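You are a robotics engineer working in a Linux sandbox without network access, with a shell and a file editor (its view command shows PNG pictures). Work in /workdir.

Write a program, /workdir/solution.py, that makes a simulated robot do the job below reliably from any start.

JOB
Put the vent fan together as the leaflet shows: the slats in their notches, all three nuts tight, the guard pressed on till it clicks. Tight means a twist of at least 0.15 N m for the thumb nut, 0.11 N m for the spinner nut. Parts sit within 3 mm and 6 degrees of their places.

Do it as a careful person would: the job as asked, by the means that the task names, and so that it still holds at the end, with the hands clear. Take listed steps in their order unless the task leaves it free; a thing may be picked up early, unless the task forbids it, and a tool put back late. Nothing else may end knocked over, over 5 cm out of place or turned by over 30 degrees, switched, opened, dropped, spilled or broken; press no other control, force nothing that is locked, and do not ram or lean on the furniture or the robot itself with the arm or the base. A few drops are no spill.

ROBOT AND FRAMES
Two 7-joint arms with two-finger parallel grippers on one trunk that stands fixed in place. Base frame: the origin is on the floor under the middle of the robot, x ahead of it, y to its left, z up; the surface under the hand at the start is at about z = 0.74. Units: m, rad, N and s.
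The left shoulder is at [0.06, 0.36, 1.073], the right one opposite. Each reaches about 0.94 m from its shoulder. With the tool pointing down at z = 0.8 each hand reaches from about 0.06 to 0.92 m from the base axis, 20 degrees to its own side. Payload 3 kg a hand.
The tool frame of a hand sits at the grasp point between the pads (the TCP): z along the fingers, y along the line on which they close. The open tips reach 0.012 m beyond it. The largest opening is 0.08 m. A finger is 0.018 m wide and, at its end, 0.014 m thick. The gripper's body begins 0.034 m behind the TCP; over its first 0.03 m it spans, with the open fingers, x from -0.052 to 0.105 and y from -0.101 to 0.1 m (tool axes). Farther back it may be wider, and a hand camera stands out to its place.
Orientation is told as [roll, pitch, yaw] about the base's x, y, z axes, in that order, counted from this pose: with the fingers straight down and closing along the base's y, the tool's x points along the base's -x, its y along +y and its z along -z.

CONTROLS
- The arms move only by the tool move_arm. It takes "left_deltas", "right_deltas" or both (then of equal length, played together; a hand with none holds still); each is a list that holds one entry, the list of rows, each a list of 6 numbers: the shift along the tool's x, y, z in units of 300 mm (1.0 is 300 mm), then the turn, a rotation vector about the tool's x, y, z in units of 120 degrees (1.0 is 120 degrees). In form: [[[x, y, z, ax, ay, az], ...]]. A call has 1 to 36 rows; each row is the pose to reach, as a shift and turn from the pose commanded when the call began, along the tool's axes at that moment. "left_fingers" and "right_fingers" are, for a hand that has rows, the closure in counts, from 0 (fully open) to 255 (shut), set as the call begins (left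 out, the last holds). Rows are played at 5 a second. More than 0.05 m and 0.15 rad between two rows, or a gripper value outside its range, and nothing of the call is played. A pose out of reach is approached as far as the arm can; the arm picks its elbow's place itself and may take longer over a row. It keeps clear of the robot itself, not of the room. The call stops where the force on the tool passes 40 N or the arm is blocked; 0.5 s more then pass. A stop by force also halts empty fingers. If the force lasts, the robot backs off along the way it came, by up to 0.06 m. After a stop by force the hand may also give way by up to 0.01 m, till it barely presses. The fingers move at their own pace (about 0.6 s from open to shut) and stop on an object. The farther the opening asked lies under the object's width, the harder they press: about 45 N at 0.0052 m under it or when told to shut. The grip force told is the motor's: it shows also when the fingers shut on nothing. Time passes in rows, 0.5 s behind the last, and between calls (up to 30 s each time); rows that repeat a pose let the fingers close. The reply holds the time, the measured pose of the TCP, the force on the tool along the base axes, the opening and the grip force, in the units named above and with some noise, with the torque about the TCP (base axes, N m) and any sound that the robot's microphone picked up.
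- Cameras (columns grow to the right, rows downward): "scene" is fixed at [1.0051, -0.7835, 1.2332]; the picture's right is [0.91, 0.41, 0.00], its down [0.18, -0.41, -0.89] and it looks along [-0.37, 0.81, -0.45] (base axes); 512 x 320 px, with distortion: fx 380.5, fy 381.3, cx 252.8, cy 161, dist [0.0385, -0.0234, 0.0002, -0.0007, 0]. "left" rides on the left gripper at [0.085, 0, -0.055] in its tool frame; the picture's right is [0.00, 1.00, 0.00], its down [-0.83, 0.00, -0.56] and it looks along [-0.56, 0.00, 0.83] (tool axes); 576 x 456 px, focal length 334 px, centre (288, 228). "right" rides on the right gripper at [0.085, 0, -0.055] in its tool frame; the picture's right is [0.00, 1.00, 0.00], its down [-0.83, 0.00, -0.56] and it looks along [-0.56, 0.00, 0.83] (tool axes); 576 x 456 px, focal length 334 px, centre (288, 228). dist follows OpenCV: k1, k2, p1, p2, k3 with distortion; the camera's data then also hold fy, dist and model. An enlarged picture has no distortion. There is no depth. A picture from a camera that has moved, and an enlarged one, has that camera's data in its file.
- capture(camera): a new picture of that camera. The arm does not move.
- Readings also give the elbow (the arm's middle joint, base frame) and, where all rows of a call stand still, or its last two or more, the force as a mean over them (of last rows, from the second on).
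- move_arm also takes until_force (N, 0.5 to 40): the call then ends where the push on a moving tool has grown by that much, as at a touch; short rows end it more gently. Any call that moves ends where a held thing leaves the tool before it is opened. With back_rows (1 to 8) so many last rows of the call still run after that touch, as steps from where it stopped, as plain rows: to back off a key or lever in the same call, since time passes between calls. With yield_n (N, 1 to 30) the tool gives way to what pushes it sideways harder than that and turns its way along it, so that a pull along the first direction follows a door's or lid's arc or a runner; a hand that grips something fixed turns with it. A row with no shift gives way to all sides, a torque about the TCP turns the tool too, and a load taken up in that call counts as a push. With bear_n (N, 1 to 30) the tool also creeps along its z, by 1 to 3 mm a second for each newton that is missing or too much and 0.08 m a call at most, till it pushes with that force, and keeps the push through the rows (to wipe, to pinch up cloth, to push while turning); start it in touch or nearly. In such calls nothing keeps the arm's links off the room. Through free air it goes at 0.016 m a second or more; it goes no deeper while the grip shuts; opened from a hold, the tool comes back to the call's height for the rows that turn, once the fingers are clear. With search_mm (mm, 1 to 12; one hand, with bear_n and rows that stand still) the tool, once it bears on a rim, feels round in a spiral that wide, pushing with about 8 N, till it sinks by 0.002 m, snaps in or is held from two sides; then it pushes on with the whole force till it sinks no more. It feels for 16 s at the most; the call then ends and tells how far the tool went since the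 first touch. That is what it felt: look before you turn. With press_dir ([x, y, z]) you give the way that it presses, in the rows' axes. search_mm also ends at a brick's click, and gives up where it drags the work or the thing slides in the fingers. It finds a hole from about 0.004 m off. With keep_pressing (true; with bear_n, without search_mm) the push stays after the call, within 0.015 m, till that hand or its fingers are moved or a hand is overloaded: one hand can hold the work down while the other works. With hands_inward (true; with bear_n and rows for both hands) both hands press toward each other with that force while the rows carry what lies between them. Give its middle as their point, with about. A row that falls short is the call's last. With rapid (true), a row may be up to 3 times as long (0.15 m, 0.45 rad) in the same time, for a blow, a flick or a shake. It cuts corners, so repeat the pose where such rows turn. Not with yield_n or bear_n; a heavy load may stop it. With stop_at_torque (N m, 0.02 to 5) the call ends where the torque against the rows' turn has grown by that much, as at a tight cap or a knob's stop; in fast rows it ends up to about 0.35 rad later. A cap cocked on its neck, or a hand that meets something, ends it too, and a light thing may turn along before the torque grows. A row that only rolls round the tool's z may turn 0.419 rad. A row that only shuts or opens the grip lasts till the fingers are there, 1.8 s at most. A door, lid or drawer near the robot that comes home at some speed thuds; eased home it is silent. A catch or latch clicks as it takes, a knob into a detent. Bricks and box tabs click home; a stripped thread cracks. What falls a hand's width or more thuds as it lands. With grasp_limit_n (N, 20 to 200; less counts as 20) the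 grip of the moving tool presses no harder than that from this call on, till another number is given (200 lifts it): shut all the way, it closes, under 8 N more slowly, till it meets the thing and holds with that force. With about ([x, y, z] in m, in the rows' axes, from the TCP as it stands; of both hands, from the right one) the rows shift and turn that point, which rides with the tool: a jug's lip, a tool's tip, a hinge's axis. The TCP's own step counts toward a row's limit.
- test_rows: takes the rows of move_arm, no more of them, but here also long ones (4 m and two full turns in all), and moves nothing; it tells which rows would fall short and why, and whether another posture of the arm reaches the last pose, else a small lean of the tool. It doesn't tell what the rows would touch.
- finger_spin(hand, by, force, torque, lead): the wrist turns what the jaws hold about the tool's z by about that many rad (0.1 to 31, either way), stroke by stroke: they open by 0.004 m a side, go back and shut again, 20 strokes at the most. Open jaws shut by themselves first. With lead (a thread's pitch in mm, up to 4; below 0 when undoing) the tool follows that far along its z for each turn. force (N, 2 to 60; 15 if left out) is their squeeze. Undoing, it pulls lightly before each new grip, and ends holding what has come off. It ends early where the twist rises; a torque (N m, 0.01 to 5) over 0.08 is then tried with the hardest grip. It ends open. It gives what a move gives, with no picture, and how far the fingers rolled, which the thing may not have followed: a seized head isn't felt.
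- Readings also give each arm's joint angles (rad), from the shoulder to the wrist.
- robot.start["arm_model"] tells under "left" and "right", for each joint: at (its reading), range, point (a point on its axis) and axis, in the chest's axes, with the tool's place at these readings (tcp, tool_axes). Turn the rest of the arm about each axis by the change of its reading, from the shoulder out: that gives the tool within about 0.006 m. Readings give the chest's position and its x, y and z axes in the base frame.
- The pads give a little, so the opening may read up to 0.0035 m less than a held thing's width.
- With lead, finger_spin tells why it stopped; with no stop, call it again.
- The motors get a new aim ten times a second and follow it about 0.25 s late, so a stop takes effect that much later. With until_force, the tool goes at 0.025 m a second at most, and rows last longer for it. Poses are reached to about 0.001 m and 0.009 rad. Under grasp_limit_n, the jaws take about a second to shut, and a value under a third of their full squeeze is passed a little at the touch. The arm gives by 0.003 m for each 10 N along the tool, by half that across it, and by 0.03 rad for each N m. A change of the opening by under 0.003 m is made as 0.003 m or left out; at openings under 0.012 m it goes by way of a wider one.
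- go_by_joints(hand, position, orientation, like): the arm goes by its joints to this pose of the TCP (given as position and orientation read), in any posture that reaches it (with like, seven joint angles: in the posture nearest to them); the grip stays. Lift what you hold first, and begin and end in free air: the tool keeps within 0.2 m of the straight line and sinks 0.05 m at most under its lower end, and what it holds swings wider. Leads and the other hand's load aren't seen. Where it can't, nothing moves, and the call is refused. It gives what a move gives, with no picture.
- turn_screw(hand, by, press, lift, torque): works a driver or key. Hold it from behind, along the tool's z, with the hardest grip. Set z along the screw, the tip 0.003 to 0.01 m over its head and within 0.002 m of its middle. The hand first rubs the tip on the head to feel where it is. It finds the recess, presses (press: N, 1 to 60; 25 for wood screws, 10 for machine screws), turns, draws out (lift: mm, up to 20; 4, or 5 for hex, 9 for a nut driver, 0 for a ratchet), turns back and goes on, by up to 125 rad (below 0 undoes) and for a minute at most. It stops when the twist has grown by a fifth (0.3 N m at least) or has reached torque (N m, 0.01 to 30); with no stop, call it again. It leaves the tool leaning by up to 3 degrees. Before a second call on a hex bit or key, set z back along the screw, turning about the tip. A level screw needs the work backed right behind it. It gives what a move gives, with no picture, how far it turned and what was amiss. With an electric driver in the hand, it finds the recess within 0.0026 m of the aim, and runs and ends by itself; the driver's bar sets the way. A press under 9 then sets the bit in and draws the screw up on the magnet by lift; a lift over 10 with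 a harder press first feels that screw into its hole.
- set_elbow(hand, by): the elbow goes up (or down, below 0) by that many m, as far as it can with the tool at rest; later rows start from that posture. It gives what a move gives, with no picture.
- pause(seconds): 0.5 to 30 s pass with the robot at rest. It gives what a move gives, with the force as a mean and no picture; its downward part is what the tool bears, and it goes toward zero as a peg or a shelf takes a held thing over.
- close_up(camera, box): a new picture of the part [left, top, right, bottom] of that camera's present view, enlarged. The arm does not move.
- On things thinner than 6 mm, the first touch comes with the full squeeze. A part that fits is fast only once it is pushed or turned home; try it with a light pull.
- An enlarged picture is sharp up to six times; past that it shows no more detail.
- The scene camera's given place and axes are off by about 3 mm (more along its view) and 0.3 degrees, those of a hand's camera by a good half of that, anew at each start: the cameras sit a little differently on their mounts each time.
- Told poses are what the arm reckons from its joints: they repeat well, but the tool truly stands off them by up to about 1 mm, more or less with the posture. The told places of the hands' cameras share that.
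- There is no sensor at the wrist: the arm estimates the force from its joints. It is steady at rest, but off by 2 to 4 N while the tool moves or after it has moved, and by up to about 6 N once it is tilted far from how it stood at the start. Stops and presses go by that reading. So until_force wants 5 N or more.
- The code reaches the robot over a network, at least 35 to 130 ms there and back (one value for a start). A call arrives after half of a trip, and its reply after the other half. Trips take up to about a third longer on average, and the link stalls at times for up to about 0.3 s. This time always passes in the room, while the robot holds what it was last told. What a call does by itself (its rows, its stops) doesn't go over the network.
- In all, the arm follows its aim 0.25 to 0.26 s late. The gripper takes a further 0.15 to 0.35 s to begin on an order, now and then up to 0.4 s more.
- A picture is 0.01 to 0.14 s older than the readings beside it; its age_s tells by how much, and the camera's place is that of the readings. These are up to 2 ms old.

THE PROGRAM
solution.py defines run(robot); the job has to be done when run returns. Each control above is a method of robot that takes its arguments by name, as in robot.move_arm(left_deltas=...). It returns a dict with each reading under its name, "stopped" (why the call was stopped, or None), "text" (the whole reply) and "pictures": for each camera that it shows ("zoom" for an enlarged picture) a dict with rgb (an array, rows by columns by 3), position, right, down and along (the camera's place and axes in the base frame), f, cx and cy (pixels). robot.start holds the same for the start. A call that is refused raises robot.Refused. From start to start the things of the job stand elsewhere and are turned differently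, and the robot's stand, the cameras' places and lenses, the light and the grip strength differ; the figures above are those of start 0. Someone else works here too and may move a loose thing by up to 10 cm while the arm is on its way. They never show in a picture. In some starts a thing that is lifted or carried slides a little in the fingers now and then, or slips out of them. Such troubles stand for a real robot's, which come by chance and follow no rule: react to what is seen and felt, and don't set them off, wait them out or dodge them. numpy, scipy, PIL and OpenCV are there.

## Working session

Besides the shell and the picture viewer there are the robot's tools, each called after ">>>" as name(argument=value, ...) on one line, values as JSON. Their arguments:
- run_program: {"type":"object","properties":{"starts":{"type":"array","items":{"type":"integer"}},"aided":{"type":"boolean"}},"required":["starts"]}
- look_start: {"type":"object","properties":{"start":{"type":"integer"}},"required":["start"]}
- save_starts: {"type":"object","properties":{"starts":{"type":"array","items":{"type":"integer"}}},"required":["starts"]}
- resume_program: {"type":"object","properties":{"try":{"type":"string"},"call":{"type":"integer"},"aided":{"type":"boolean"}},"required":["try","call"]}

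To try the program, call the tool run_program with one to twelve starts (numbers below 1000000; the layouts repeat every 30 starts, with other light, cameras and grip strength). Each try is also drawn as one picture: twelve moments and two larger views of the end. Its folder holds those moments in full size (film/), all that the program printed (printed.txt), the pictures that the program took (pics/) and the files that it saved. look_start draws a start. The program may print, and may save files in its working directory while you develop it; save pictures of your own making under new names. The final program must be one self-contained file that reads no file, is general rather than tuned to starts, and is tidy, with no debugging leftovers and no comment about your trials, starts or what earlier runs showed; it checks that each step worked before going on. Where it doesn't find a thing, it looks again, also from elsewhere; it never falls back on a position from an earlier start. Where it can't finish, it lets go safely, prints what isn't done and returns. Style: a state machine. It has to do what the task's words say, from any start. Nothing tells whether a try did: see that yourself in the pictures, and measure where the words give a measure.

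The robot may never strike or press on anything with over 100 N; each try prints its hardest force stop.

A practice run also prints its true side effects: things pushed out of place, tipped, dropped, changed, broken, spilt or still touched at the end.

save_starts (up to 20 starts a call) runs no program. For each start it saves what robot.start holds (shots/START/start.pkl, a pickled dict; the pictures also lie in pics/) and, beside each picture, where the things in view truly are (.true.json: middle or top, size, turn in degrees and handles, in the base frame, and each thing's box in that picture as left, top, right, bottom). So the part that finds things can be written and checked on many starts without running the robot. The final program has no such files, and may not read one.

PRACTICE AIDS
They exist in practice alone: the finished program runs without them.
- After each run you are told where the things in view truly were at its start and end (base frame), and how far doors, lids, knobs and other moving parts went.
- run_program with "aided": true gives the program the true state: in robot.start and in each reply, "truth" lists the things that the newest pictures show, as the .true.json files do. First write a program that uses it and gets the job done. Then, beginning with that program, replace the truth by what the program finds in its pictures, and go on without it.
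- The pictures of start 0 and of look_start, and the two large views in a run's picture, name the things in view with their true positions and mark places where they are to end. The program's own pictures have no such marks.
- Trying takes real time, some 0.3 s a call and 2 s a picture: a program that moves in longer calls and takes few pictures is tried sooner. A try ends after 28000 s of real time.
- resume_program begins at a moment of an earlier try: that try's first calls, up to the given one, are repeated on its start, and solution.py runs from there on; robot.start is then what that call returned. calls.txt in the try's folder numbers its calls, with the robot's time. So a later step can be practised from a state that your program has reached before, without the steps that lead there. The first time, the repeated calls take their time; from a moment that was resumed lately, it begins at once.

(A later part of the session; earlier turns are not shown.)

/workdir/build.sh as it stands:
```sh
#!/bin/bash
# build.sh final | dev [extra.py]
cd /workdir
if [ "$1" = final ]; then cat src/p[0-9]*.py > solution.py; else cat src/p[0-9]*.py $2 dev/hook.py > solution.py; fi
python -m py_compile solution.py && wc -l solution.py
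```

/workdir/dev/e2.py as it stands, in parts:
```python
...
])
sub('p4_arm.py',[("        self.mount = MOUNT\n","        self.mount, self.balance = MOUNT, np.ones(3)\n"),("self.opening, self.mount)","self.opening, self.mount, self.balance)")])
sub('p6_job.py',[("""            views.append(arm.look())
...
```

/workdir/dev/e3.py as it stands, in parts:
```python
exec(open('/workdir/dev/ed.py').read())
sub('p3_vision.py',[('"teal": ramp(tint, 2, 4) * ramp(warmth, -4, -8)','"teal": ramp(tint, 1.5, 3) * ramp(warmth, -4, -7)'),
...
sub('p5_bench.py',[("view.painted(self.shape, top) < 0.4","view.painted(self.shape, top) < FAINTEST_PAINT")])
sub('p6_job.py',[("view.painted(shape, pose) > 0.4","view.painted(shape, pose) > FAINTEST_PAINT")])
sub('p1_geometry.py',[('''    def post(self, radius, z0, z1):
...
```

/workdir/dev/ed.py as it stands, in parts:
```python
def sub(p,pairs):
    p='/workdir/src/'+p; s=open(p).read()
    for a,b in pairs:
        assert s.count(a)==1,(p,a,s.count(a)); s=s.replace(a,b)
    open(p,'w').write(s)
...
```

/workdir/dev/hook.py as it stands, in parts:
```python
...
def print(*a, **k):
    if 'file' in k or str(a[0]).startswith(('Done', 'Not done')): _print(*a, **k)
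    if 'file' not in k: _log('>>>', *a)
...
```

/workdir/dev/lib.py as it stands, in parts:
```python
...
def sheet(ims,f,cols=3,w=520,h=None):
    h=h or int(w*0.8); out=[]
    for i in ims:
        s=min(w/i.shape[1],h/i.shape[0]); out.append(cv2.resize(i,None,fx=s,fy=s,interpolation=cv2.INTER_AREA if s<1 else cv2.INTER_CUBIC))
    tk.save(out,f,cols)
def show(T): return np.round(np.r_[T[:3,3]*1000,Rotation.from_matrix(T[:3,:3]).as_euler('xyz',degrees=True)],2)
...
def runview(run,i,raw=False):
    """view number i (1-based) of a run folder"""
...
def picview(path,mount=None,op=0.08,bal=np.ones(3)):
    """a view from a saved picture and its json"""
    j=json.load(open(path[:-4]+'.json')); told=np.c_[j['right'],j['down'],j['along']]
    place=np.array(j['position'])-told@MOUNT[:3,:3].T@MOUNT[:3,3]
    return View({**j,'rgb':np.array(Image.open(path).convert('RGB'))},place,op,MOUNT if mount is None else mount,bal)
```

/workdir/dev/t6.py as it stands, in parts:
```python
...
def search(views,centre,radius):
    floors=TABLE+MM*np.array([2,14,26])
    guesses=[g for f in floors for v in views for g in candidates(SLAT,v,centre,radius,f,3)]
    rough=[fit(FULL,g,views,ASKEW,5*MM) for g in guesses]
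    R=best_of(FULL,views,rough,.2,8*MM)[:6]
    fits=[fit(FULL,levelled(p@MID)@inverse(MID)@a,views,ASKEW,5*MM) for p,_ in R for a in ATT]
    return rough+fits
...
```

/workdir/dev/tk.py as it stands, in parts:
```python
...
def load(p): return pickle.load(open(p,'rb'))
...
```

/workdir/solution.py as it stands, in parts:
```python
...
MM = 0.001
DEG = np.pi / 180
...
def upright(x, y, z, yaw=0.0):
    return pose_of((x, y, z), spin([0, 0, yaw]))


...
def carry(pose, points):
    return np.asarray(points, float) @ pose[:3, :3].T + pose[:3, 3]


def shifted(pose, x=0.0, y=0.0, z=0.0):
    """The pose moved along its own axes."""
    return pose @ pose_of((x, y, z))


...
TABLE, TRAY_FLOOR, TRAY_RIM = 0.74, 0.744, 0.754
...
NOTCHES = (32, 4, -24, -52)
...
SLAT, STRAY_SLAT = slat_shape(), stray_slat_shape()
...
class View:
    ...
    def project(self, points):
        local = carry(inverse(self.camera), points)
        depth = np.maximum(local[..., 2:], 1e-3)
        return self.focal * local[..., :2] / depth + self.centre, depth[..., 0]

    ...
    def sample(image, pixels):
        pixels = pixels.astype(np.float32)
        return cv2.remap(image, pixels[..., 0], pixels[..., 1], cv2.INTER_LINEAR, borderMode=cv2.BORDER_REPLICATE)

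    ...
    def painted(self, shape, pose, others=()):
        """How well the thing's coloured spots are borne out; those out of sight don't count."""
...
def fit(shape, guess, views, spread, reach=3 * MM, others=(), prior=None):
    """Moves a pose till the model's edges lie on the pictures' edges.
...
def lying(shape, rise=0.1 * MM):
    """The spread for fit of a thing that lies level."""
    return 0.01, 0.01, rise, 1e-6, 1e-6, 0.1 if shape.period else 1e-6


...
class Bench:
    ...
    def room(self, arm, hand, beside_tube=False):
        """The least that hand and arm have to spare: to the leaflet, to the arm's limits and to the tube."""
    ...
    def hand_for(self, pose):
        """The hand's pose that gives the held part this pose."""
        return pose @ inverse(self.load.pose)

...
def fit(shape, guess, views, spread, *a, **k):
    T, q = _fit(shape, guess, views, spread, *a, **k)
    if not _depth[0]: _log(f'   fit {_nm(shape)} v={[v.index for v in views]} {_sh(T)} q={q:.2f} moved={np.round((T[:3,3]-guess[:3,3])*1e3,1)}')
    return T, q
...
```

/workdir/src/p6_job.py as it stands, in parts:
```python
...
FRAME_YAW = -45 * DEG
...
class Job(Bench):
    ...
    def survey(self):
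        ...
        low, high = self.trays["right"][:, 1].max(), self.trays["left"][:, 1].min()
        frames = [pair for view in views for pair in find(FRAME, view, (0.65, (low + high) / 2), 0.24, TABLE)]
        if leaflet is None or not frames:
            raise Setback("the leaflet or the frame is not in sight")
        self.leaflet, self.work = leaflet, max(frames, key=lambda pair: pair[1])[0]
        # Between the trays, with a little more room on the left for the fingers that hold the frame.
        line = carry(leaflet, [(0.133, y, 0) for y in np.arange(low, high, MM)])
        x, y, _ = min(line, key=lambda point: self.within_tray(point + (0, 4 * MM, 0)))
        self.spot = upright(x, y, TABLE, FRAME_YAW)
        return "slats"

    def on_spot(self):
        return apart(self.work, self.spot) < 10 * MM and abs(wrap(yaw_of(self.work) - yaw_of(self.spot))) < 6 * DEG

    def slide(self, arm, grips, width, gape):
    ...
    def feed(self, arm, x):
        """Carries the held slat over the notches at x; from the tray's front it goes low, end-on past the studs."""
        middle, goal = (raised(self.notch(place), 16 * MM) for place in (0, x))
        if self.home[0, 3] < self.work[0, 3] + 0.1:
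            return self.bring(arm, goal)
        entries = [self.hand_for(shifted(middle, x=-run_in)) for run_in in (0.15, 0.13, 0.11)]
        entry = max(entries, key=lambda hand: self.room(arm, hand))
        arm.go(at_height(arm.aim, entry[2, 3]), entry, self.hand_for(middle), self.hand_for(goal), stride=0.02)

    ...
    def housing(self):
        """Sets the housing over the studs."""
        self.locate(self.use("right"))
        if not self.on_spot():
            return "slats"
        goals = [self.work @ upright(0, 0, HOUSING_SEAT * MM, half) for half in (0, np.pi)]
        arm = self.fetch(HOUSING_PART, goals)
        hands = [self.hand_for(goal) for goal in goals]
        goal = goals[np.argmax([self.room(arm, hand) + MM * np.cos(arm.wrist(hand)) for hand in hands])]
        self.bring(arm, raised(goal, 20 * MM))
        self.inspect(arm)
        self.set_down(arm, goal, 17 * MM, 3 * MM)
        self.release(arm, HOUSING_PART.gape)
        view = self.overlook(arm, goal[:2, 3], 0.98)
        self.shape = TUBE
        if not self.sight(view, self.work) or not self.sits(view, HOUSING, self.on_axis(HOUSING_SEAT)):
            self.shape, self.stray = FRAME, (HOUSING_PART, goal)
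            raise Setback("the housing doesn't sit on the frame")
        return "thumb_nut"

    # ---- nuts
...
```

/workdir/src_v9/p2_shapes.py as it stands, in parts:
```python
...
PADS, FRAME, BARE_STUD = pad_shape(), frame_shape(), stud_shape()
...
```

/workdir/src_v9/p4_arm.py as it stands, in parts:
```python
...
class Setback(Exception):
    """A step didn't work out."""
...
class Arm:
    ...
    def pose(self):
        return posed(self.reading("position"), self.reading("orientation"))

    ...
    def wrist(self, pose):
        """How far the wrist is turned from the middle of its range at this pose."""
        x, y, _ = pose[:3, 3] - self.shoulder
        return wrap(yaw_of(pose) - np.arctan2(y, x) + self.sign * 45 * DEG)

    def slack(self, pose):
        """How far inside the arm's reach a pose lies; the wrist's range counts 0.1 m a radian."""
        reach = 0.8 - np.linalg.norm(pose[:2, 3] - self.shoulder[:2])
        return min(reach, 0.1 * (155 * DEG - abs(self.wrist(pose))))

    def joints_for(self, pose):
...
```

```bash
cd /workdir && cat > dev/reach.py <<'EOF'
import re,glob,json,numpy as np
seen={}
for f in sorted(glob.glob('/workdir/runs/0[45]*/log.txt')):
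    s=int(re.search(r'start(\d+)',f)[1])%30; L=open(f).read()
    m=re.findall(r'== housing\n.*?fit FRAME v=\S+ (\S+) (\S+)',L,re.S)
    if m: seen[s]=np.array([float(x) for x in m[0]])/1000
seen.update({23:np.array([.705,-.09]),24:np.array([.55,-.134]),27:np.array([.552,.011]),28:np.array([.605,.073]),29:np.array([.545,-.049])})
sh=np.array([.06,.36]); u=np.array([1,-1])/2**.5
for s,p in sorted(seen.items(),key=lambda kv:-np.linalg.norm(kv[1]-sh)):
    print(s,p.round(3),'middle',np.linalg.norm(p-sh).round(3),'notch',np.linalg.norm(p+.032*u-sh).round(3),'right',np.linalg.norm(p-sh*(1,-1)).round(3))
print(len(seen))
for t in json.load(open('/workdir/shots/0/pics/000_scene.true.json'))['things']:
    if 'leaflet' in t['name']: print(t)
EOF
python dev/reach.py | sed -n '1,10p;29,40p'; grep -v "paint\|   fit FRAME" runs/051_start143/log.txt | sed -n '1,110p' | grep -v "^#.*move_a" | cut -c1-260 | head -70
```

```text
23 [ 0.705 -0.09 ] middle 0.786 notch 0.818 right 0.699
25 [ 0.649 -0.132] middle 0.768 notch 0.8 right 0.631
13 [ 0.696 -0.041] middle 0.752 notch 0.783 right 0.712
12 [ 0.699 -0.028] middle 0.747 notch 0.779 right 0.72
26 [ 0.655 -0.089] middle 0.746 notch 0.777 right 0.654
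20 [ 0.648 -0.085] middle 0.737 notch 0.769 right 0.65
18 [ 0.658 -0.044] middle 0.722 notch 0.753 right 0.677
8 [ 0.653 -0.028] middle 0.708 notch 0.74 right 0.68
10 [0.697 0.052] middle 0.708 notch 0.738 right 0.759
16 [ 0.608 -0.086] middle 0.706 notch 0.738 right 0.613
2 [0.54  0.015] middle 0.591 notch 0.622 right 0.609
14 [0.54  0.071] middle 0.56 notch 0.591 right 0.645
30
{'name': 'fan leaflet', 'centre': [0.372, -0.037, 0.873], 'size': [0.42, 0.193, 0.265], 'yaw': 89.0, 'tilt': 0, 'foot_top_z': [0.74, 1.005], 'box': [53, 63, 222, 214]}
== survey
#5 PIC 1 {'camera': 'left'}
   mount [0.2 0.8 2.9] 0.92
#6 PIC 2 {'camera': 'left'}
>>> survey: the left tray is not in sight
== recover
== survey
#11 PIC 3 {'camera': 'left'}
   mount [0.2 0.9 3. ] 0.9
#12 PIC 4 {'camera': 'left'}
#13 PIC 5 {'camera': 'left'}
#14 PIC 6 {'camera': 'right'}
   mount [ 1.6 -1.3 -1.1] 0.93
#15 PIC 7 {'camera': 'right'}
>>> survey: the right tray is not in sight
== recover
== survey
#20 PIC 8 {'camera': 'left'}
   mount [0.2 0.9 3. ] 0.96
#21 PIC 9 {'camera': 'left'}
#22 PIC 10 {'camera': 'left'}
#23 PIC 11 {'camera': 'right'}
   mount [ 1.6 -1.4 -1.2] 0.92
#24 PIC 12 {'camera': 'right'}
#25 PIC 13 {'camera': 'right'}
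   find FRAME v=10 [763.7 -79.8 740.1 -0.0 -0.0 0.5 q=0.99] [764.0 -104.1 740.0 -0.0 -0.0 0.6 q=0.69]
   find FRAME v=13 [760.6 -80.1 739.9 -0.0 -0.0 -0.0 q=0.85] [760.6 -104.3 740.0 -0.0 -0.0 0.1 q=0.57]
== slats
#28 PIC 14 {'camera': 'left'}
== slide_frame
#30 PIC 15 {'camera': 'left'}
== slats
#37 PIC 16 {'camera': 'left'}
   fit SLAT v=[16] 728.8 -111.3 744.7 0.0 0.0 -135.0 q=0.70 moved=[ 1.  -0.6  0. ]
   fit SLAT v=[16] 707.4 -90.4 744.7 0.0 0.0 -134.7 q=0.43 moved=[-0.5  0.6  0. ]
   fit SLAT v=[16] 688.1 -71.1 744.7 0.0 0.0 -134.7 q=0.30 moved=[0.1 0.2 0. ]
   fit SLAT v=[16] 667.7 -51.0 744.7 0.0 0.0 -134.6 q=0.54 moved=[-0.5  0.6  0. ]
#39 PIC 17 {'camera': 'left'}
   find SLAT v=17 [824.7 244.3 744.0 0.0 0.0 -3.8 q=1.00] [817.9 141.6 744.0 -0.0 0.0 -3.5 q=0.79] [822.8 215.0 744.0 -0.0 -0.0 176.5 q=0.78] [821.6 86.3 744.0 -0.0 -0.0 -3.7 q=0.63]
   find SLAT v=17 [826.9 245.2 740.0 0.0 -0.0 -3.8 q=1.00] [820.0 141.1 740.0 -0.0 -0.0 -3.5 q=0.78] [823.6 196.5 740.0 -0.0 -0.0 -3.5 q=0.74] [813.6 85.9 740.0 -0.0 -0.0 -3.6 q=0.61]
#41 PIC 18 {'camera': 'left'}
   fit SLAT v=[18] 817.2 141.0 744.0 -0.0 -0.0 -3.9 q=0.55 moved=[-0.7 -0.6  0. ]
#43 PIC 19 {'camera': 'left'}
   fit SLAT v=[19] 816.9 140.8 744.3 -0.0 -0.0 -3.9 q=0.50 moved=[-0.3 -0.1  0.3]
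>>> slats: the slat has moved
== recover
== slats
#46 PIC 20 {'camera': 'left'}
   fit SLAT v=[20] 728.5 -111.5 745.3 0.0 0.0 -134.8 q=0.69 moved=[ 0.9 -0.6  0. ]
   fit SLAT v=[20] 707.1 -91.0 745.3 0.0 0.0 -133.1 q=0.42 moved=[-0.6  0.2  0. ]
   fit SLAT v=[20] 688.5 -72.2 745.3 0.0 0.0 -134.1 q=0.37 moved=[ 0.7 -0.7  0. ]
   fit SLAT v=[20] 667.5 -51.2 745.3 0.0 0.0 -134.6 q=0.55 moved=[-0.4  0.7  0. ]
#48 PIC 21 {'camera': 'left'}
   find SLAT v=21 [824.6 244.3 744.0 0.0 0.0 -3.8 q=0.99] [819.3 160.0 744.0 0.0 -0.0 176.3 q=0.81] [821.5 196.3 744.0 -0.0 0.0 -3.7 q=0.77] [814.5 86.8 744.0 -0.0 0.0 -3.7 q=0.68]
   find SLAT v=21 [826.8 245.1 740.0 0.0 -0.0 -3.8 q=0.99] [825.0 215.2 740.0 -0.0 0.0 176.3 q=0.79] [816.5 85.8 740.0 -0.0 -0.0 -3.7 q=0.78] [820.2 141.2 740.0 -0.0 -0.0 -3.6 q=0.77]
#50 PIC 22 {'camera': 'left'}
   fit SLAT v=[22] 821.2 195.9 744.0 -0.0 0.0 -4.0 q=0.50 moved=[-0.3 -0.4 -0. ]
>>> slats: the slat has moved
== recover
== retrieve
#53 PIC 23 {'camera': 'left'}
#55 PIC 24 {'camera': 'left'}
#57 PIC 25 {'camera': 'left'}
   askew STRAY_SLAT v=[24, 25] [814.0 76.4 738.4 -0.6 0.8 -4.1 q=0.86] [822.0 189.0 739.2 3.0 -2.3 -3.9 q=0.85] [818.6 133.2 738.8 3.9 -2.0 -3.5 q=0.83] [825.9 246.1 734.9 4.4 0.7 -3.6 q=0.76]
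#60 PIC 26 {'camera': 'left'}
   fit SLAT v=[26] 813.6 79.3 738.4 -0.6 0.8 -3.9 q=0.26 moved=[-0.3  2.9  0. ]
>>> retrieve: the slat has moved
== recover
== retrieve
#64 PIC 27 {'camera': 'left'}
```

```bash
cd /workdir && cp -r src src_v10 && cat > /tmp/e.py <<'EOF'
exec(open('/workdir/dev/ed.py').read())
sub('p4_arm.py',[('''        """How far inside the arm's reach a pose lies; the wrist's range counts 0.1 m a radian."""
        reach = 0.8 - np.linalg.norm(pose[:2, 3] - self.shoulder[:2])
        return min(reach, 0.1 * (155 * DEG - abs(self.wrist(pose))))
''','''        """How far inside the arm's limits a pose lies: its reach counts threefold, the wrist's range 0.1 m a radian."""
        reach = 0.795 - np.linalg.norm(pose[:2, 3] - self.shoulder[:2])
        return min(3 * reach, 0.1 * (155 * DEG - abs(self.wrist(pose))))
''')])
sub('p6_job.py',[('''        self.spot = upright(x, y, TABLE, FRAME_YAW)
        return "slats"
''','''        self.spot = upright(x, y, TABLE, FRAME_YAW)
        if self.left.slack(shifted(self.spot, x=NOTCHES[0] * MM)) < 20 * MM:
            # Turned the other way, the slats point to the shoulder and can be held by their near ends.
            self.spot = upright(x, y, TABLE, -FRAME_YAW)
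        return "slats"
'''),
('''from the tray's front it goes low, end-on past the studs."""''','''from the tray's front it goes low, past the studs."""'''),
('''        entries = [self.hand_for(shifted(middle, x=-run_in)) for run_in in (0.15, 0.13, 0.11)]
        entry = max(entries, key=lambda hand: self.room(arm, hand))
''','''        entries = [shifted(middle, *way) for way in ((-0.15, 0), (-0.13, 0), (-0.11, 0), (-0.025, 0.13))]
        entry = max((self.hand_for(pose) for pose in entries if (pose - middle)[:2, 3].min() > 0),
                    key=lambda hand: self.room(arm, hand))
'''),
('''            raise Setback("the housing doesn't sit on the frame")
''','''            raise Setback("the housing doesn't sit on the frame")
        self.spot = upright(*self.spot[:3, 3], FRAME_YAW)
''')])
EOF
python /tmp/e.py && ./build.sh final && awk 'length>120' solution.py; python - <<'EOF'
exec(open('/workdir/dev/lib.py').read())
sheet([runview('051_start143',i).rgb for i in (2,7,16,17,18,19)],'/workdir/pics/g143.png',cols=3,w=576,h=456)
EOF
```

```text
1608 solution.py
```

>>> run_program(starts=[53,25])

```text
start 53: the program ran to its end; ended at 1022 s after 687 calls; force stops 0; side effects: none; picture: runs/052_start53/film.png
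truly, at the start (base frame, m): louvre frame middle [0.76, -0.08, 0.755], turned 90.0 degrees; louvre slat middle [0.813, 0.088, 0.749], turned 176.0 degrees; louvre slat middle [0.817, 0.143, 0.749], turned 176.0 degrees; louvre slat middle [0.821, 0.198, 0.749], turned 176.0 degrees; louvre slat middle [0.825, 0.252, 0.749], turned 176.0 degrees; motor housing middle [0.683, -0.351, 0.78], turned 87.0 degrees; fan wheel middle [0.676, 0.249, 0.755], turned 86.0 degrees; thumb nut middle [0.812, -0.432, 0.752], turned 87.0 degrees; thumb nut middle [0.815, -0.362, 0.752], turned 87.0 degrees; spinner nut middle [0.819, -0.287, 0.753], turned 87.0 degrees; finger guard middle [0.667, 0.121, 0.765], turned 86.0 degrees; fan leaflet middle [0.47, -0.08, 0.873], turned 90.0 degrees; fan housing tray middle [0.731, -0.353, 0.747], turned 87.0 degrees; slat tray middle [0.751, 0.175, 0.747], turned 86.0 degrees
truly, at the end (base frame, m): louvre frame middle [0.71, -0.097, 0.755], turned -143.0 degrees; louvre slat middle [0.685, -0.064, 0.751], turned -143.0 degrees; louvre slat middle [0.702, -0.086, 0.751], turned -143.0 degrees; louvre slat middle [0.719, -0.109, 0.751], turned -143.0 degrees; louvre slat middle [0.737, -0.131, 0.751], turned -143.0 degrees; motor housing middle [0.71, -0.097, 0.792], turned -143.0 degrees; fan wheel middle [0.711, -0.097, 0.807], turned 79.0 degrees; thumb nut middle [0.698, -0.19, 0.768], turned 91.0 degrees; thumb nut middle [0.723, -0.005, 0.768], turned -97.0 degrees; spinner nut middle [0.71, -0.097, 0.827], turned 162.0 degrees; finger guard middle [0.71, -0.097, 0.835], turned 86.0 degrees; fan housing tray middle [0.731, -0.353, 0.747], turned 87.0 degrees; slat tray middle [0.751, 0.175, 0.747], turned 86.0 degrees;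 fan leaflet middle [0.47, -0.08, 0.873], turned 90.0 degrees
Done.

start 25: the program ran to its end; ended at 1618 s after 959 calls; force stops 2, the hardest at 40 N; side effects: none; picture: runs/052_start25/film.png
truly, at the start (base frame, m): louvre frame middle [0.678, -0.101, 0.755], turned 91.0 degrees; louvre slat middle [0.784, 0.07, 0.749], turned -175.0 degrees; louvre slat middle [0.779, 0.124, 0.749], turned -175.0 degrees; louvre slat middle [0.775, 0.179, 0.749], turned -175.0 degrees; louvre slat middle [0.77, 0.234, 0.749], turned -175.0 degrees; motor housing middle [0.642, -0.395, 0.78], turned 90.0 degrees; fan wheel middle [0.623, 0.206, 0.755], turned 95.0 degrees; thumb nut middle [0.775, -0.47, 0.752], turned 90.0 degrees; thumb nut middle [0.775, -0.4, 0.752], turned 90.0 degrees; spinner nut middle [0.775, -0.325, 0.753], turned 90.0 degrees; finger guard middle [0.635, 0.079, 0.765], turned 95.0 degrees; fan leaflet middle [0.412, -0.128, 0.873], turned 91.0 degrees; slat tray middle [0.709, 0.146, 0.747], turned 95.0 degrees; fan housing tray middle [0.69, -0.395, 0.747], turned 90.0 degrees
truly, at the end (base frame, m): louvre frame middle [0.649, -0.134, 0.755], turned -147.0 degrees; louvre slat middle [0.626, -0.1, 0.751], turned -147.0 degrees; louvre slat middle [0.641, -0.123, 0.751], turned -147.0 degrees; louvre slat middle [0.672, -0.17, 0.751], turned -146.0 degrees; motor housing middle [0.65, -0.134, 0.792], turned -147.0 degrees; fan wheel middle [0.65, -0.134, 0.807], turned 85.0 degrees; thumb nut middle [0.63, -0.225, 0.768], turned 69.0 degrees; thumb nut middle [0.668, -0.042, 0.768], turned -86.0 degrees; spinner nut middle [0.65, -0.134, 0.827], turned 147.0 degrees; finger guard middle [0.65, -0.134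, 0.835], turned 92.0 degrees; fan housing tray middle [0.69, -0.395, 0.747], turned 90.0 degrees; fan leaflet middle [0.412, -0.128, 0.873], turned 91.0 degrees; slat tray middle [0.709, 0.146, 0.747], turned 95.0 degrees
slats: the work isn't where it was
slats: the left arm was stopped: stopped in row 1 (left hand): the force on the tool passed its limit at 40 N (the readings are from after the stop); the commanded pose is now the measured one
slats: the slat has slid in the fingers
slats: the left arm was stopped: stopped in row 5 (left hand): the force on the tool passed its limit at 40 N (the readings are from after the stop); the commanded pose is now the measured one
retrieve: the fingers met something at the slat
slats: the slat has moved
housing: the housing has slid in the fingers
housing: the right arm was stopped: stopped in row 14 (right hand): the held thing left the tool; the commanded pose is now the measured one
thumb_nut: the thumb nut has slid in the fingers
thumb_nut: the thumb nut has slid in the fingers
Done.
```

View /workdir/pics/g143.png

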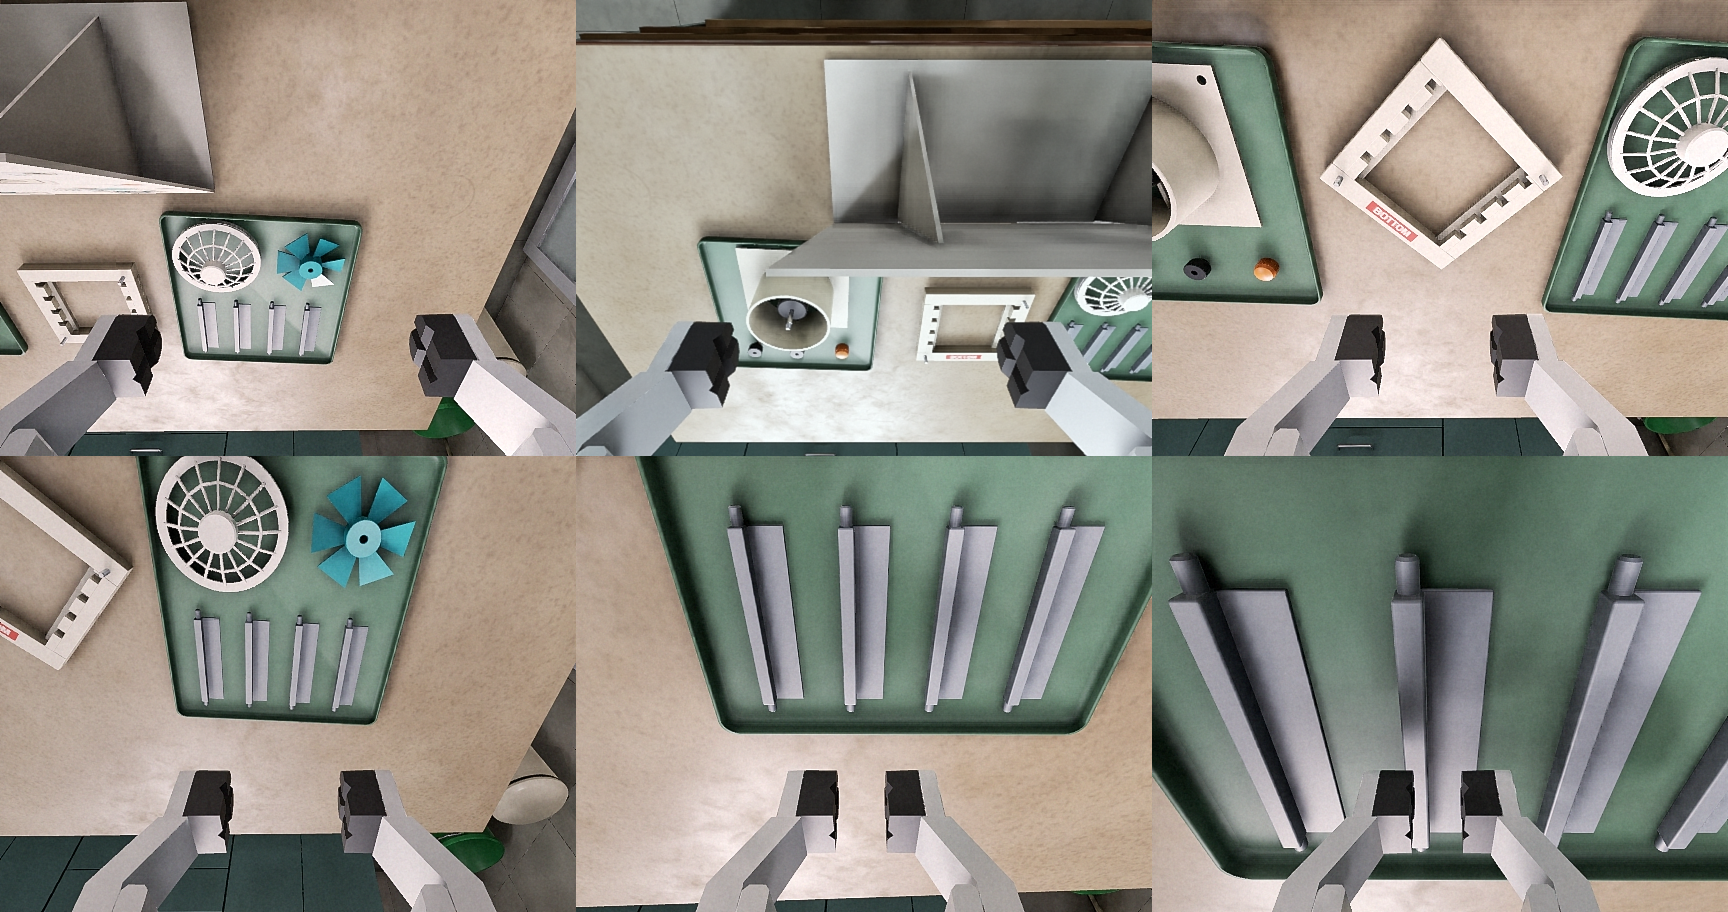

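```bash
cd /workdir && cp solution.py solution_final_v11.py && cat > dev/paints.py <<'EOF'
import re,glob,sys,collections
D=collections.defaultdict(list)
for f in sorted(sum((glob.glob(f'/workdir/runs/{r}_start*/log.txt') for r in sys.argv[1:]),[])):
    for m in re.finditer(r'paint (\w+) v=(\d+) .* m=(\S+) q=(\S+)',open(f).read()):
        if float(m[4])>0.85: D[m[1]].append((float(m[3]),f.split('/')[3][4:],int(m[2]),float(m[4])))
for k,v in D.items():
    best={}
    for x in v: best[x[1]]=min(best.get(x[1],x),x)
    print(k,len(v),[f'{m} {s[5:]}/{i} q{q}' for m,s,i,q in sorted(best.values())[:5]])
EOF
python dev/paints.py 051; cat > dev/g143.py <<'EOF'
exec(open('/workdir/dev/lib.py').read())
def wt(v,px):
    c=v.sample(cv2.GaussianBlur(np.float32(np.minimum(v.rgb*v.bal,255)),(0,0),0.7),px[None])[0]; r,g,b=c.T; l=(r+g+b)/3+10
    return l,(r-b)/l/.03,(g-(r+b)/2)/l/.03
for run,i in (('051_start143',17),('051_start53',10),('051_start83',10)):
    v=runview(run,i); print(run,v.bal)
    for x,y in ((813,78.3),(816.9,133.3),(820.8,188.4),(825,243.4)):
        T,q=fit(SLAT,upright(x*MM,y*MM,TRAY_FLOOR,-4.1*DEG),[v],lying(SLAT))
        l,w,t=wt(v,v.project(carry(T,SLAT.spots[0][1]))[0]); print('  ',round(q,2),round(v.painted(SLAT,T),2),'light',l.round()[:4],'warm',w.round(1)[:4],'tint',t.round(1)[:4])
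    print('   tray',[a.round(1) for a in wt(v,v.project(np.array([[.81,.115,.744],[.82,.17,.744],[.72,.19,.744],[.87,.2,.744]]))[0])])
    print('   table',[a.round(1) for a in wt(v,v.project(np.array([[.93,.115,.74],[.82,.38,.74],[.85,0,.74]]))[0])])
EOF
python dev/g143.py; ./build.sh dev
```

```text
FRAME 14 ['0.36 229/6 q0.98', '0.62 259/6 q1.0', '0.68 143/10 q1.0', '0.72 56/3 q1.0', '0.74 52/3 q0.97']
SLAT 436 ['0.35 143/41 q0.98', '0.71 259/10 q1.0', '0.97 52/10 q0.91', '0.98 22/10 q1.0', '0.99 53/34 q1.0']
HOUSING 9 ['0.97 259/39 q0.95', '1.0 22/43 q0.97', '1.0 229/39 q0.95', '1.0 52/39 q0.96', '1.0 55/39 q0.96']
NUT 48 ['1.0 22/50 q0.98', '1.0 229/46 q0.94', '1.0 259/46 q0.95', '1.0 52/60 q0.95', '1.0 55/53 q0.95']
WHEEL 12 ['0.24 22/68 q1.0', '0.57 55/71 q1.0', '0.85 56/68 q1.0', '0.98 259/64 q1.0', '1.0 229/64 q1.0']
SPINNER 14 ['0.75 52/85 q0.89', '0.81 259/71 q0.9', '0.94 22/80 q0.89', '1.0 55/78 q0.88', '1.0 56/75 q0.88']
GUARD 6 ['1.0 22/82 q0.97', '1.0 229/78 q0.92', '1.0 259/78 q0.96', '1.0 52/92 q0.94', '1.0 55/85 q0.95']
051_start143 [1.05769234 1.02744729 1.        ]
   0.97 0.1 light [188. 184. 192. 184.] warm [1.2 0.7 0.9 0.8] tint [-0.9 -1.  -1.1 -1.1]
   1.0 0.09 light [193. 184. 197. 186.] warm [1.2 0.8 1.2 0.7] tint [-0.9 -0.7 -0.9 -1. ]
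   1.0 0.22 light [191. 185. 196. 186.] warm [0.8 0.3 1.  0.5] tint [-1.1 -1.1 -1.4 -1.1]
   1.0 0.39 light [190. 178. 190. 182.] warm [0.8 0.3 0.8 0. ] tint [-0.8 -1.  -1.1 -1.2]
   tray [array([145.9, 143.3, 154.7, 181.4], dtype=float32), array([ 0.1, -0.1,  0. ,  0.6], dtype=float32), array([ 4.2,  4.7,  4.1, -1. ], dtype=float32)]
   table [array([198.8, 168.6, 186.4], dtype=float32), array([ 5.9, 10.4,  7.8], dtype=float32), array([-0.8, -0.7, -0.5], dtype=float32)]
051_start53 [1.         1.08530412 1.12474372]
   1.0 1.0 light [213. 211. 219. 212.] warm [-3.1 -3.3 -3.  -3.2] tint [0.6 0.5 0.5 0.6]
   1.0 1.0 light [224. 213. 226. 216.] warm [-3.3 -3.4 -3.2 -3.2] tint [0.7 0.6 0.6 0.6]
   1.0 1.0 light [219. 215. 221. 212.] warm [-3.3 -2.9 -3.2 -3. ] tint [0.5 0.7 0.8 0.5]
   1.0 1.0 light [222. 212. 217. 209.] warm [-3.2 -3.1 -3.1 -3. ] tint [0.5 0.6 0.6 0.4]
   tray [array([158.7, 150. , 168.5, 210.5], dtype=float32), array([-1.5, -1.5, -1.7, -3. ], dtype=float32), array([6.5, 7.1, 6.8, 0.6], dtype=float32)]
   table [array([222.4, 186.4, 205.1], dtype=float32), array([3. , 9.1, 5.5], dtype=float32), array([1.4, 1.8, 1.8], dtype=float32)]
051_start83 [1.02912871 1.02703387 1.        ]
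   1.0 1.0 light [198. 190. 199. 191.] warm [-1.  -1.1 -1.1 -1.4] tint [0.5 0.4 0.4 0.5]
   1.0 1.0 light [200. 196. 205. 194.] warm [-0.9 -1.1 -0.9 -1.1] tint [0.7 0.5 0.5 0.5]
   1.0 1.0 light [206. 194. 202. 191.] warm [-0.8 -0.9 -1.1 -1.2] tint [0.5 0.4 0.5 0.5]
   1.0 1.0 light [203. 197. 200. 190.] warm [-0.8 -0.9 -1.1 -1.1] tint [0.6 0.3 0.4 0.5]
   tray [array([139.9, 137.8, 148.2, 189.4], dtype=float32), array([-1. , -0.9, -0.9, -1.2], dtype=float32), array([6.8, 7.2, 6.9, 0.4], dtype=float32)]
   table [array([194.8, 175.1, 185.9], dtype=float32), array([6.8, 9.9, 8.5], dtype=float32), array([1.2, 1.3, 1.4], dtype=float32)]
1686 solution.py
```

>>> run_program(starts=[25])

```text
start 25: the program ran to its end; ended at 1110 s after 718 calls; force stops 0; side effects: none; picture: runs/053_start25/film.png
truly, at the start (base frame, m): louvre frame middle [0.678, -0.101, 0.755], turned 91.0 degrees; louvre slat middle [0.784, 0.07, 0.749], turned -175.0 degrees; louvre slat middle [0.779, 0.124, 0.749], turned -175.0 degrees; louvre slat middle [0.775, 0.179, 0.749], turned -175.0 degrees; louvre slat middle [0.77, 0.234, 0.749], turned -175.0 degrees; motor housing middle [0.642, -0.395, 0.78], turned 90.0 degrees; fan wheel middle [0.623, 0.206, 0.755], turned 95.0 degrees; thumb nut middle [0.775, -0.47, 0.752], turned 90.0 degrees; thumb nut middle [0.775, -0.4, 0.752], turned 90.0 degrees; spinner nut middle [0.775, -0.325, 0.753], turned 90.0 degrees; finger guard middle [0.635, 0.079, 0.765], turned 95.0 degrees; fan leaflet middle [0.412, -0.128, 0.873], turned 91.0 degrees; slat tray middle [0.709, 0.146, 0.747], turned 95.0 degrees; fan housing tray middle [0.69, -0.395, 0.747], turned 90.0 degrees
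truly, at the end (base frame, m): louvre frame middle [0.645, -0.131, 0.755], turned -146.0 degrees; louvre slat middle [0.623, -0.097, 0.751], turned -146.0 degrees; louvre slat middle [0.638, -0.121, 0.751], turned -146.0 degrees; louvre slat middle [0.669, -0.168, 0.751], turned -146.0 degrees; motor housing middle [0.646, -0.132, 0.792], turned -146.0 degrees; fan wheel middle [0.646, -0.131, 0.807], turned 85.0 degrees; thumb nut middle [0.627, -0.223, 0.768], turned 97.0 degrees; thumb nut middle [0.664, -0.04, 0.768], turned -99.0 degrees; spinner nut middle [0.646, -0.132, 0.827], turned 160.0 degrees; finger guard middle [0.646, -0.132, 0.835], turned 92.0 degrees; fan housing tray middle [0.69, -0.395, 0.747], turned 90.0 degrees; fan leaflet middle [0.412, -0.128, 0.873], turned 91.0 degrees; slat tray middle [0.709, 0.146, 0.747], turned 95.0 degrees
Done.
```

```bash
cd /workdir && python dev/dig.py 053; python - <<'EOF'
import glob,json,numpy as np
exec(open('/workdir/dev/lib.py').read())
d='/workdir/runs/052_start25/'
calls=[l.split() for l in open(d+'calls.txt')]
caps=[c for c in calls if c[3]=='capture']
fs=sorted(f for f in glob.glob(d+'pics/*.png') if '000_' not in f and 'true' not in f)
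print(len(caps),len(fs))
for c,f in list(zip(caps,fs))[6:48]:
    v=picview(f); print(c[0],c[1],f.split('/')[-1],show(v.hand).round(0))
EOF
grep -v "paint\|   fit FRAME" runs/053_start25/log.txt | sed -n '/== slide_frame/,$p' | grep "move_a" | sed -n 1,26p | cut -c1-200
```

```text
053_start25 housing: housing has slid in fingers | Done.
153 153
13 15.4 015_left.png [ 628. -100.  980.    0.   -0.    0.]
16 22.9 019_left.png [ 666.  -34.  821.    0.   -0. -178.]
24 40.5 030_left.png [ 595. -132.  980.   -0.   -0.   -0.]
26 43.9 032_left.png [ 658.  149. 1030.   -0.   -0.   -0.]
28 47.5 035_left.png [775.  60. 875.   0.  -0.   5.]
30 53.9 038_left.png [775.  60. 775.   0.  -0.   5.]
34 58.4 042_left.png [775.  60. 761.   0.  -0.   5.]
36 62.8 045_left.png [ 660. -102.  777.    0.   -0.  -45.]
44 76.4 055_left.png [ 595. -132.  979.    0.   -0.    0.]
46 79.7 057_left.png [ 657.  149. 1030.    0.   -0.    0.]
48 83.5 060_left.png [777.  59. 875.   0.   0.   5.]
50 89.9 063_left.png [777.  60. 775.   0.   0.   5.]
54 94.4 067_left.png [776.  60. 760.   0.   0.   5.]
56 98.8 070_left.png [ 659. -105.  776.    0.    0.  -47.]
62 108.0 077_left.png [ 592. -134.  980.   -0.   -0.   -0.]
64 109.6 079_left.png [ 593. -134.  980.   -0.   -0.   -0.]
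66 112.8 082_left.png [ 657.  149. 1030.   -0.   -0.   -0.]
68 116.7 084_left.png [780. 116. 875.   0.   0.   5.]
70 123.1 087_left.png [780. 116. 775.   0.   0.   5.]
74 127.4 091_left.png [779. 116. 762.  -0.  -0.   5.]
76 131.8 094_left.png [ 646. -132.  777.    0.   -0.  -46.]
82 140.9 1001_left.png [631.  76. 808.   0.   0.   0.]
84 142.4 1005_left.png [631.  76. 788.   0.   0.   0.]
86 145.8 1007_left.png [ 648. -132.  882.    0.   -0.    0.]
88 149.6 1018_left.png [ 595. -131.  977.    0.    0.   -0.]
90 156.0 101_left.png [ 592. -134.  980.   -0.   -0.    0.]
94 160.4 103_left.png [ 592. -134.  979.   -0.   -0.   -0.]
97 166.5 105_left.png [ 657.  149. 1030.   -0.   -0.   -0.]
110 189.4 108_left.png [776. 171. 875.  -0.  -0.   5.]
112 192.7 110_left.png [775. 170. 775.  -0.  -0.   5.]
114 196.8 115_left.png [775. 171. 761.  -0.  -0.   5.]
116 203.3 118_left.png [ 625. -150.  778.    0.    0.  -47.]
120 207.8 134_left.png [ 592. -134.  980.   -0.   -0.    0.]
123 213.8 136_left.png [ 657.  150. 1030.    0.    0.   -0.]
132 230.5 138_left.png [777. 171. 875.  -0.  -0.   5.]
134 233.8 141_left.png [777. 171. 775.  -0.  -0.   5.]
136 237.9 145_left.png [776. 171. 761.  -0.  -0.   5.]
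138 244.3 148_left.png [ 626. -151.  776.    0.   -0.  -47.]
142 248.8 159_left.png [ 593. -134.  980.    0.   -0.    0.]
145 254.8 161_left.png [ 658.  150. 1030.    0.   -0.    0.]
151 263.8 163_left.png [778. 171. 875.  -0.  -0.   6.]
153 265.4 166_left.png [777. 171. 775.  -0.  -0.   6.]
#14 move_a L t=20.5 n=21 {'left_fingers': 147} p=[659.9, -44.5, 905.0] o=[-0.1, -0.1, -148.9] F=[-0.5, 0.1, -0.1] Tz=-0.08 j=[0.098, 0.853, 0.681] w=24 op=33.8 g=0.1 
#15 move_a L t=22.5 n=7 {'left_fingers': 147} p=[666.0, -33.6, 820.5] o=[0.0, -0.1, -178.7] F=[0.5, -0.7, -0.3] Tz=-0.04 j=[0.075, 1.002, 0.681] w=26 op=33.8 g=0.1 
#17 move_a L t=23.8 n=2  p=[666.4, -33.6, 815.9] o=[0.0, 0.0, -178.6] F=[0.7, -0.6, 0.7] Tz=-0.13 j=[0.077, 1.011, 0.677] w=27 op=33.8 g=0.0 
#18 move_a L t=27.8 n=17 {'until_force': 7} p=[666.9, -33.3, 761.3] o=[0.0, 0.0, -178.6] F=[-0.1, 0.7, 1.0] Tz=-0.14 j=[0.113, 1.107, 0.628] w=30 op=33.8 g=0.0 
#19 move_a L t=29.0 n=1 {'left_fingers': 255} p=[666.8, -33.3, 761.2] o=[0.0, 0.0, -178.6] F=[-0.6, 1.1, 1.4] Tz=-0.05 j=[0.113, 1.107, 0.628] w=32 op=23.8 g=31.2 
#20 move_a L t=32.6 n=15  p=[591.3, -90.7, 761.4] o=[-0.2, 0.1, -135.1] F=[-0.5, 0.3, -0.4] Tz=0.03 j=[0.258, 0.998, 0.543] w=37 op=23.8 g=30.9 
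#21 move_a L t=33.9 n=1 {'left_fingers': 147} p=[591.3, -90.6, 761.4] o=[-0.1, 0.1, -135.1] F=[-0.6, 0.5, -0.6] Tz=0.04 j=[0.258, 0.998, 0.543] w=38 op=33.8 g=0.1 
#22 move_a L t=38.7 n=21  p=[595.1, -125.6, 966.1] o=[-0.1, -0.2, -21.3] F=[0.3, 1.0, -0.2] Tz=-0.08 j=[0.497, 0.667, 0.321] w=42 op=33.8 g=0.1 
#23 move_a L t=40.1 n=4  p=[596.1, -131.6, 979.8] o=[-0.2, -0.2, -0.1] F=[-0.4, -0.4, -1.3] Tz=-0.21 j=[0.552, 0.661, 0.258] w=43 op=33.8 g=0.0 
#25 move_a L t=43.3 n=10  p=[657.4, 148.8, 1030.4] o=[-0.2, -0.2, -0.1] F=[-0.3, 0.4, -0.8] Tz=-0.07 j=[0.145, 0.297, 0.216] w=47 op=33.8 g=0.0 
#27 move_a L t=47.5 n=8 {'left_fingers': 207} p=[776.7, 59.4, 874.5] o=[0.0, 0.1, 5.3] F=[0.2, 0.6, -0.2] Tz=0.02 j=[0.304, 0.99, 0.159] w=52 op=14.8 g=0.2 
#29 move_a L t=53.9 n=28 {'until_force': 7} p=[775.9, 59.9, 775.2] o=[0.0, 0.1, 5.2] F=[0.9, 0.0, -0.2] Tz=-0.12 j=[0.316, 1.164, 0.14] w=57 op=14.8 g=0.1 
#31 move_a L t=55.1 n=2  p=[776.0, 60.1, 776.4] o=[0.0, 0.1, 5.3] F=[1.2, 0.0, -0.2] Tz=-0.18 j=[0.316, 1.161, 0.14] w=60 op=14.8 g=0.0 
#32 move_a L t=57.1 n=7 {'until_force': 7} p=[775.8, 59.6, 760.7] o=[0.0, 0.1, 5.2] F=[1.3, 0.0, 0.9] Tz=0.13 j=[0.319, 1.196, 0.138] w=61 op=14.8 g=0.0 
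#33 move_a L t=58.4 n=1 {'left_fingers': 255} p=[775.8, 59.6, 760.9] o=[0.0, 0.1, 4.7] F=[1.0, -0.2, 1.1] Tz=0.1 j=[0.319, 1.196, 0.138] w=63 op=6.8 g=31.2 
#35 move_a L t=62.7 n=18  p=[661.6, -103.1, 777.1] o=[0.0, -0.1, -45.8] F=[-1.3, -0.8, -0.2] Tz=-0.01 j=[0.469, 1.091, 0.284] w=69 op=6.8 g=31.3 
#37 move_a L t=64.2 n=3  p=[661.9, -103.1, 776.0] o=[0.0, -0.1, -45.8] F=[-1.3, -1.0, -0.4] Tz=0.04 j=[0.471, 1.094, 0.283] w=72 op=6.8 g=30.8 
#38 move_a L t=66.6 n=7 {'until_force': 7} p=[661.9, -103.3, 763.0] o=[0.0, 0.0, -45.7] F=[-1.2, 0.7, -0.3] Tz=0.07 j=[0.476, 1.122, 0.279] w=74 op=6.8 g=30.8 ["stopped in row 7 (left hand): the force
#39 move_a L t=67.4 n=1  p=[662.0, -103.2, 763.0] o=[0.0, -0.1, -45.7] F=[-1.2, 0.7, -0.2] Tz=0.12 j=[0.476, 1.122, 0.279] w=75 op=6.8 g=31.1 
#40 move_a L t=68.7 n=1 {'left_fingers': 214} p=[662.0, -103.2, 763.0] o=[0.0, -0.1, -45.7] F=[-1.2, 0.8, -0.6] Tz=0.1 j=[0.476, 1.122, 0.279] w=76 op=13.0 g=0.1 
#41 move_a L t=71.7 n=12  p=[595.4, -132.0, 980.1] o=[-0.1, -0.1, 0.1] F=[-0.9, 0.2, -0.7] Tz=-0.18 j=[0.585, 0.656, 0.215] w=79 op=13.0 g=0.2 
#43 move_a L t=73.2 n=2  p=[596.3, -132.3, 979.5] o=[-0.1, -0.1, 0.0] F=[-1.5, 0.1, -0.6] Tz=-0.1 j=[0.586, 0.66, 0.215] w=81 op=13.0 g=0.1 
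#45 move_a L t=76.4 n=10  p=[658.2, 148.9, 1030.4] o=[-0.1, -0.1, 0.0] F=[0.0, 0.8, -0.1] Tz=-0.24 j=[0.225, 0.295, 0.126] w=84 op=13.0 g=0.0 
#47 move_a L t=80.4 n=8 {'left_fingers': 207} p=[781.7, 114.8, 874.6] o=[0.3, 0.1, 5.0] F=[0.3, 0.4, -0.7] Tz=-0.12 j=[0.276, 0.915, 0.08] w=89 op=15.8 g=0.0 
#49 move_a L t=86.8 n=28 {'until_force': 7} p=[780.7, 115.5, 775.2] o=[0.3, 0.0, 5.0] F=[-1.2, 1.3, 0.4] Tz=0.08 j=[0.283, 1.082, 0.07] w=95 op=15.8 g=0.0 
#51 move_a L t=88.0 n=2  p=[780.6, 115.4, 776.6] o=[0.3, 0.0, 5.0] F=[-1.1, 1.2, 0.1] Tz=0.1 j=[0.283, 1.079, 0.07] w=97 op=15.8 g=0.1 
```

```bash
cd /workdir && sed -n '76,150p' runs/052_start25/calls.txt | awk '{printf "%s:%s%s ", $1,$2,substr($4,1,1)}'; python - <<'EOF'
exec(open('/workdir/dev/lib.py').read())
d='/workdir/runs/052_start25/pics/'
ims=[]
for n in ('045','070','115','118','134','136','145','148','159'):
    im=picview(d+n+'_left.png').rgb.copy(); cv2.putText(im,n,(5,25),0,0.8,(255,0,0),2); ims.append(im)
sheet(ims,'/workdir/pics/f25.png',cols=3,w=576,h=456)
EOF
```

```text
76:131.8c 77:133.2m 78:135.3m 79:136.1m 80:137.7m 81:140.8m 82:140.9c 83:142.3m 84:142.4c 85:145.7m 86:145.8c 87:149.5m 88:149.6c 89:155.9m 90:156.0c 91:157.1m 92:159.1m 93:160.3m 94:160.4c 95:165.4m 96:166.4m 97:166.5c 98:167.9m 99:169.9m 100:170.7m 101:171.8m 102:173.0m 103:177.8m 104:179.3m 105:181.7m 106:182.5m 107:184.1m 108:186.3m 109:189.3m 110:189.4c 111:192.6m 112:192.7c 113:196.7m 114:196.8c 115:203.1m 116:203.3c 117:204.4m 118:206.4m 119:207.6m 120:207.8c 121:212.7m 122:213.7m 123:213.8c 124:214.8m 125:219.6m 126:220.8m 127:223.1m 128:223.9m 129:225.1m 130:227.3m 131:230.4m 132:230.5c 133:233.7m 134:233.8c 135:237.8m 136:237.9c 137:244.2m 138:244.3c 139:245.5m 140:247.5m 141:248.7m 142:248.8c 143:253.7m 144:254.7m 145:254.8c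 146:256.2m 147:258.2m 148:259.1m 149:260.7m 150:263.7m 
```

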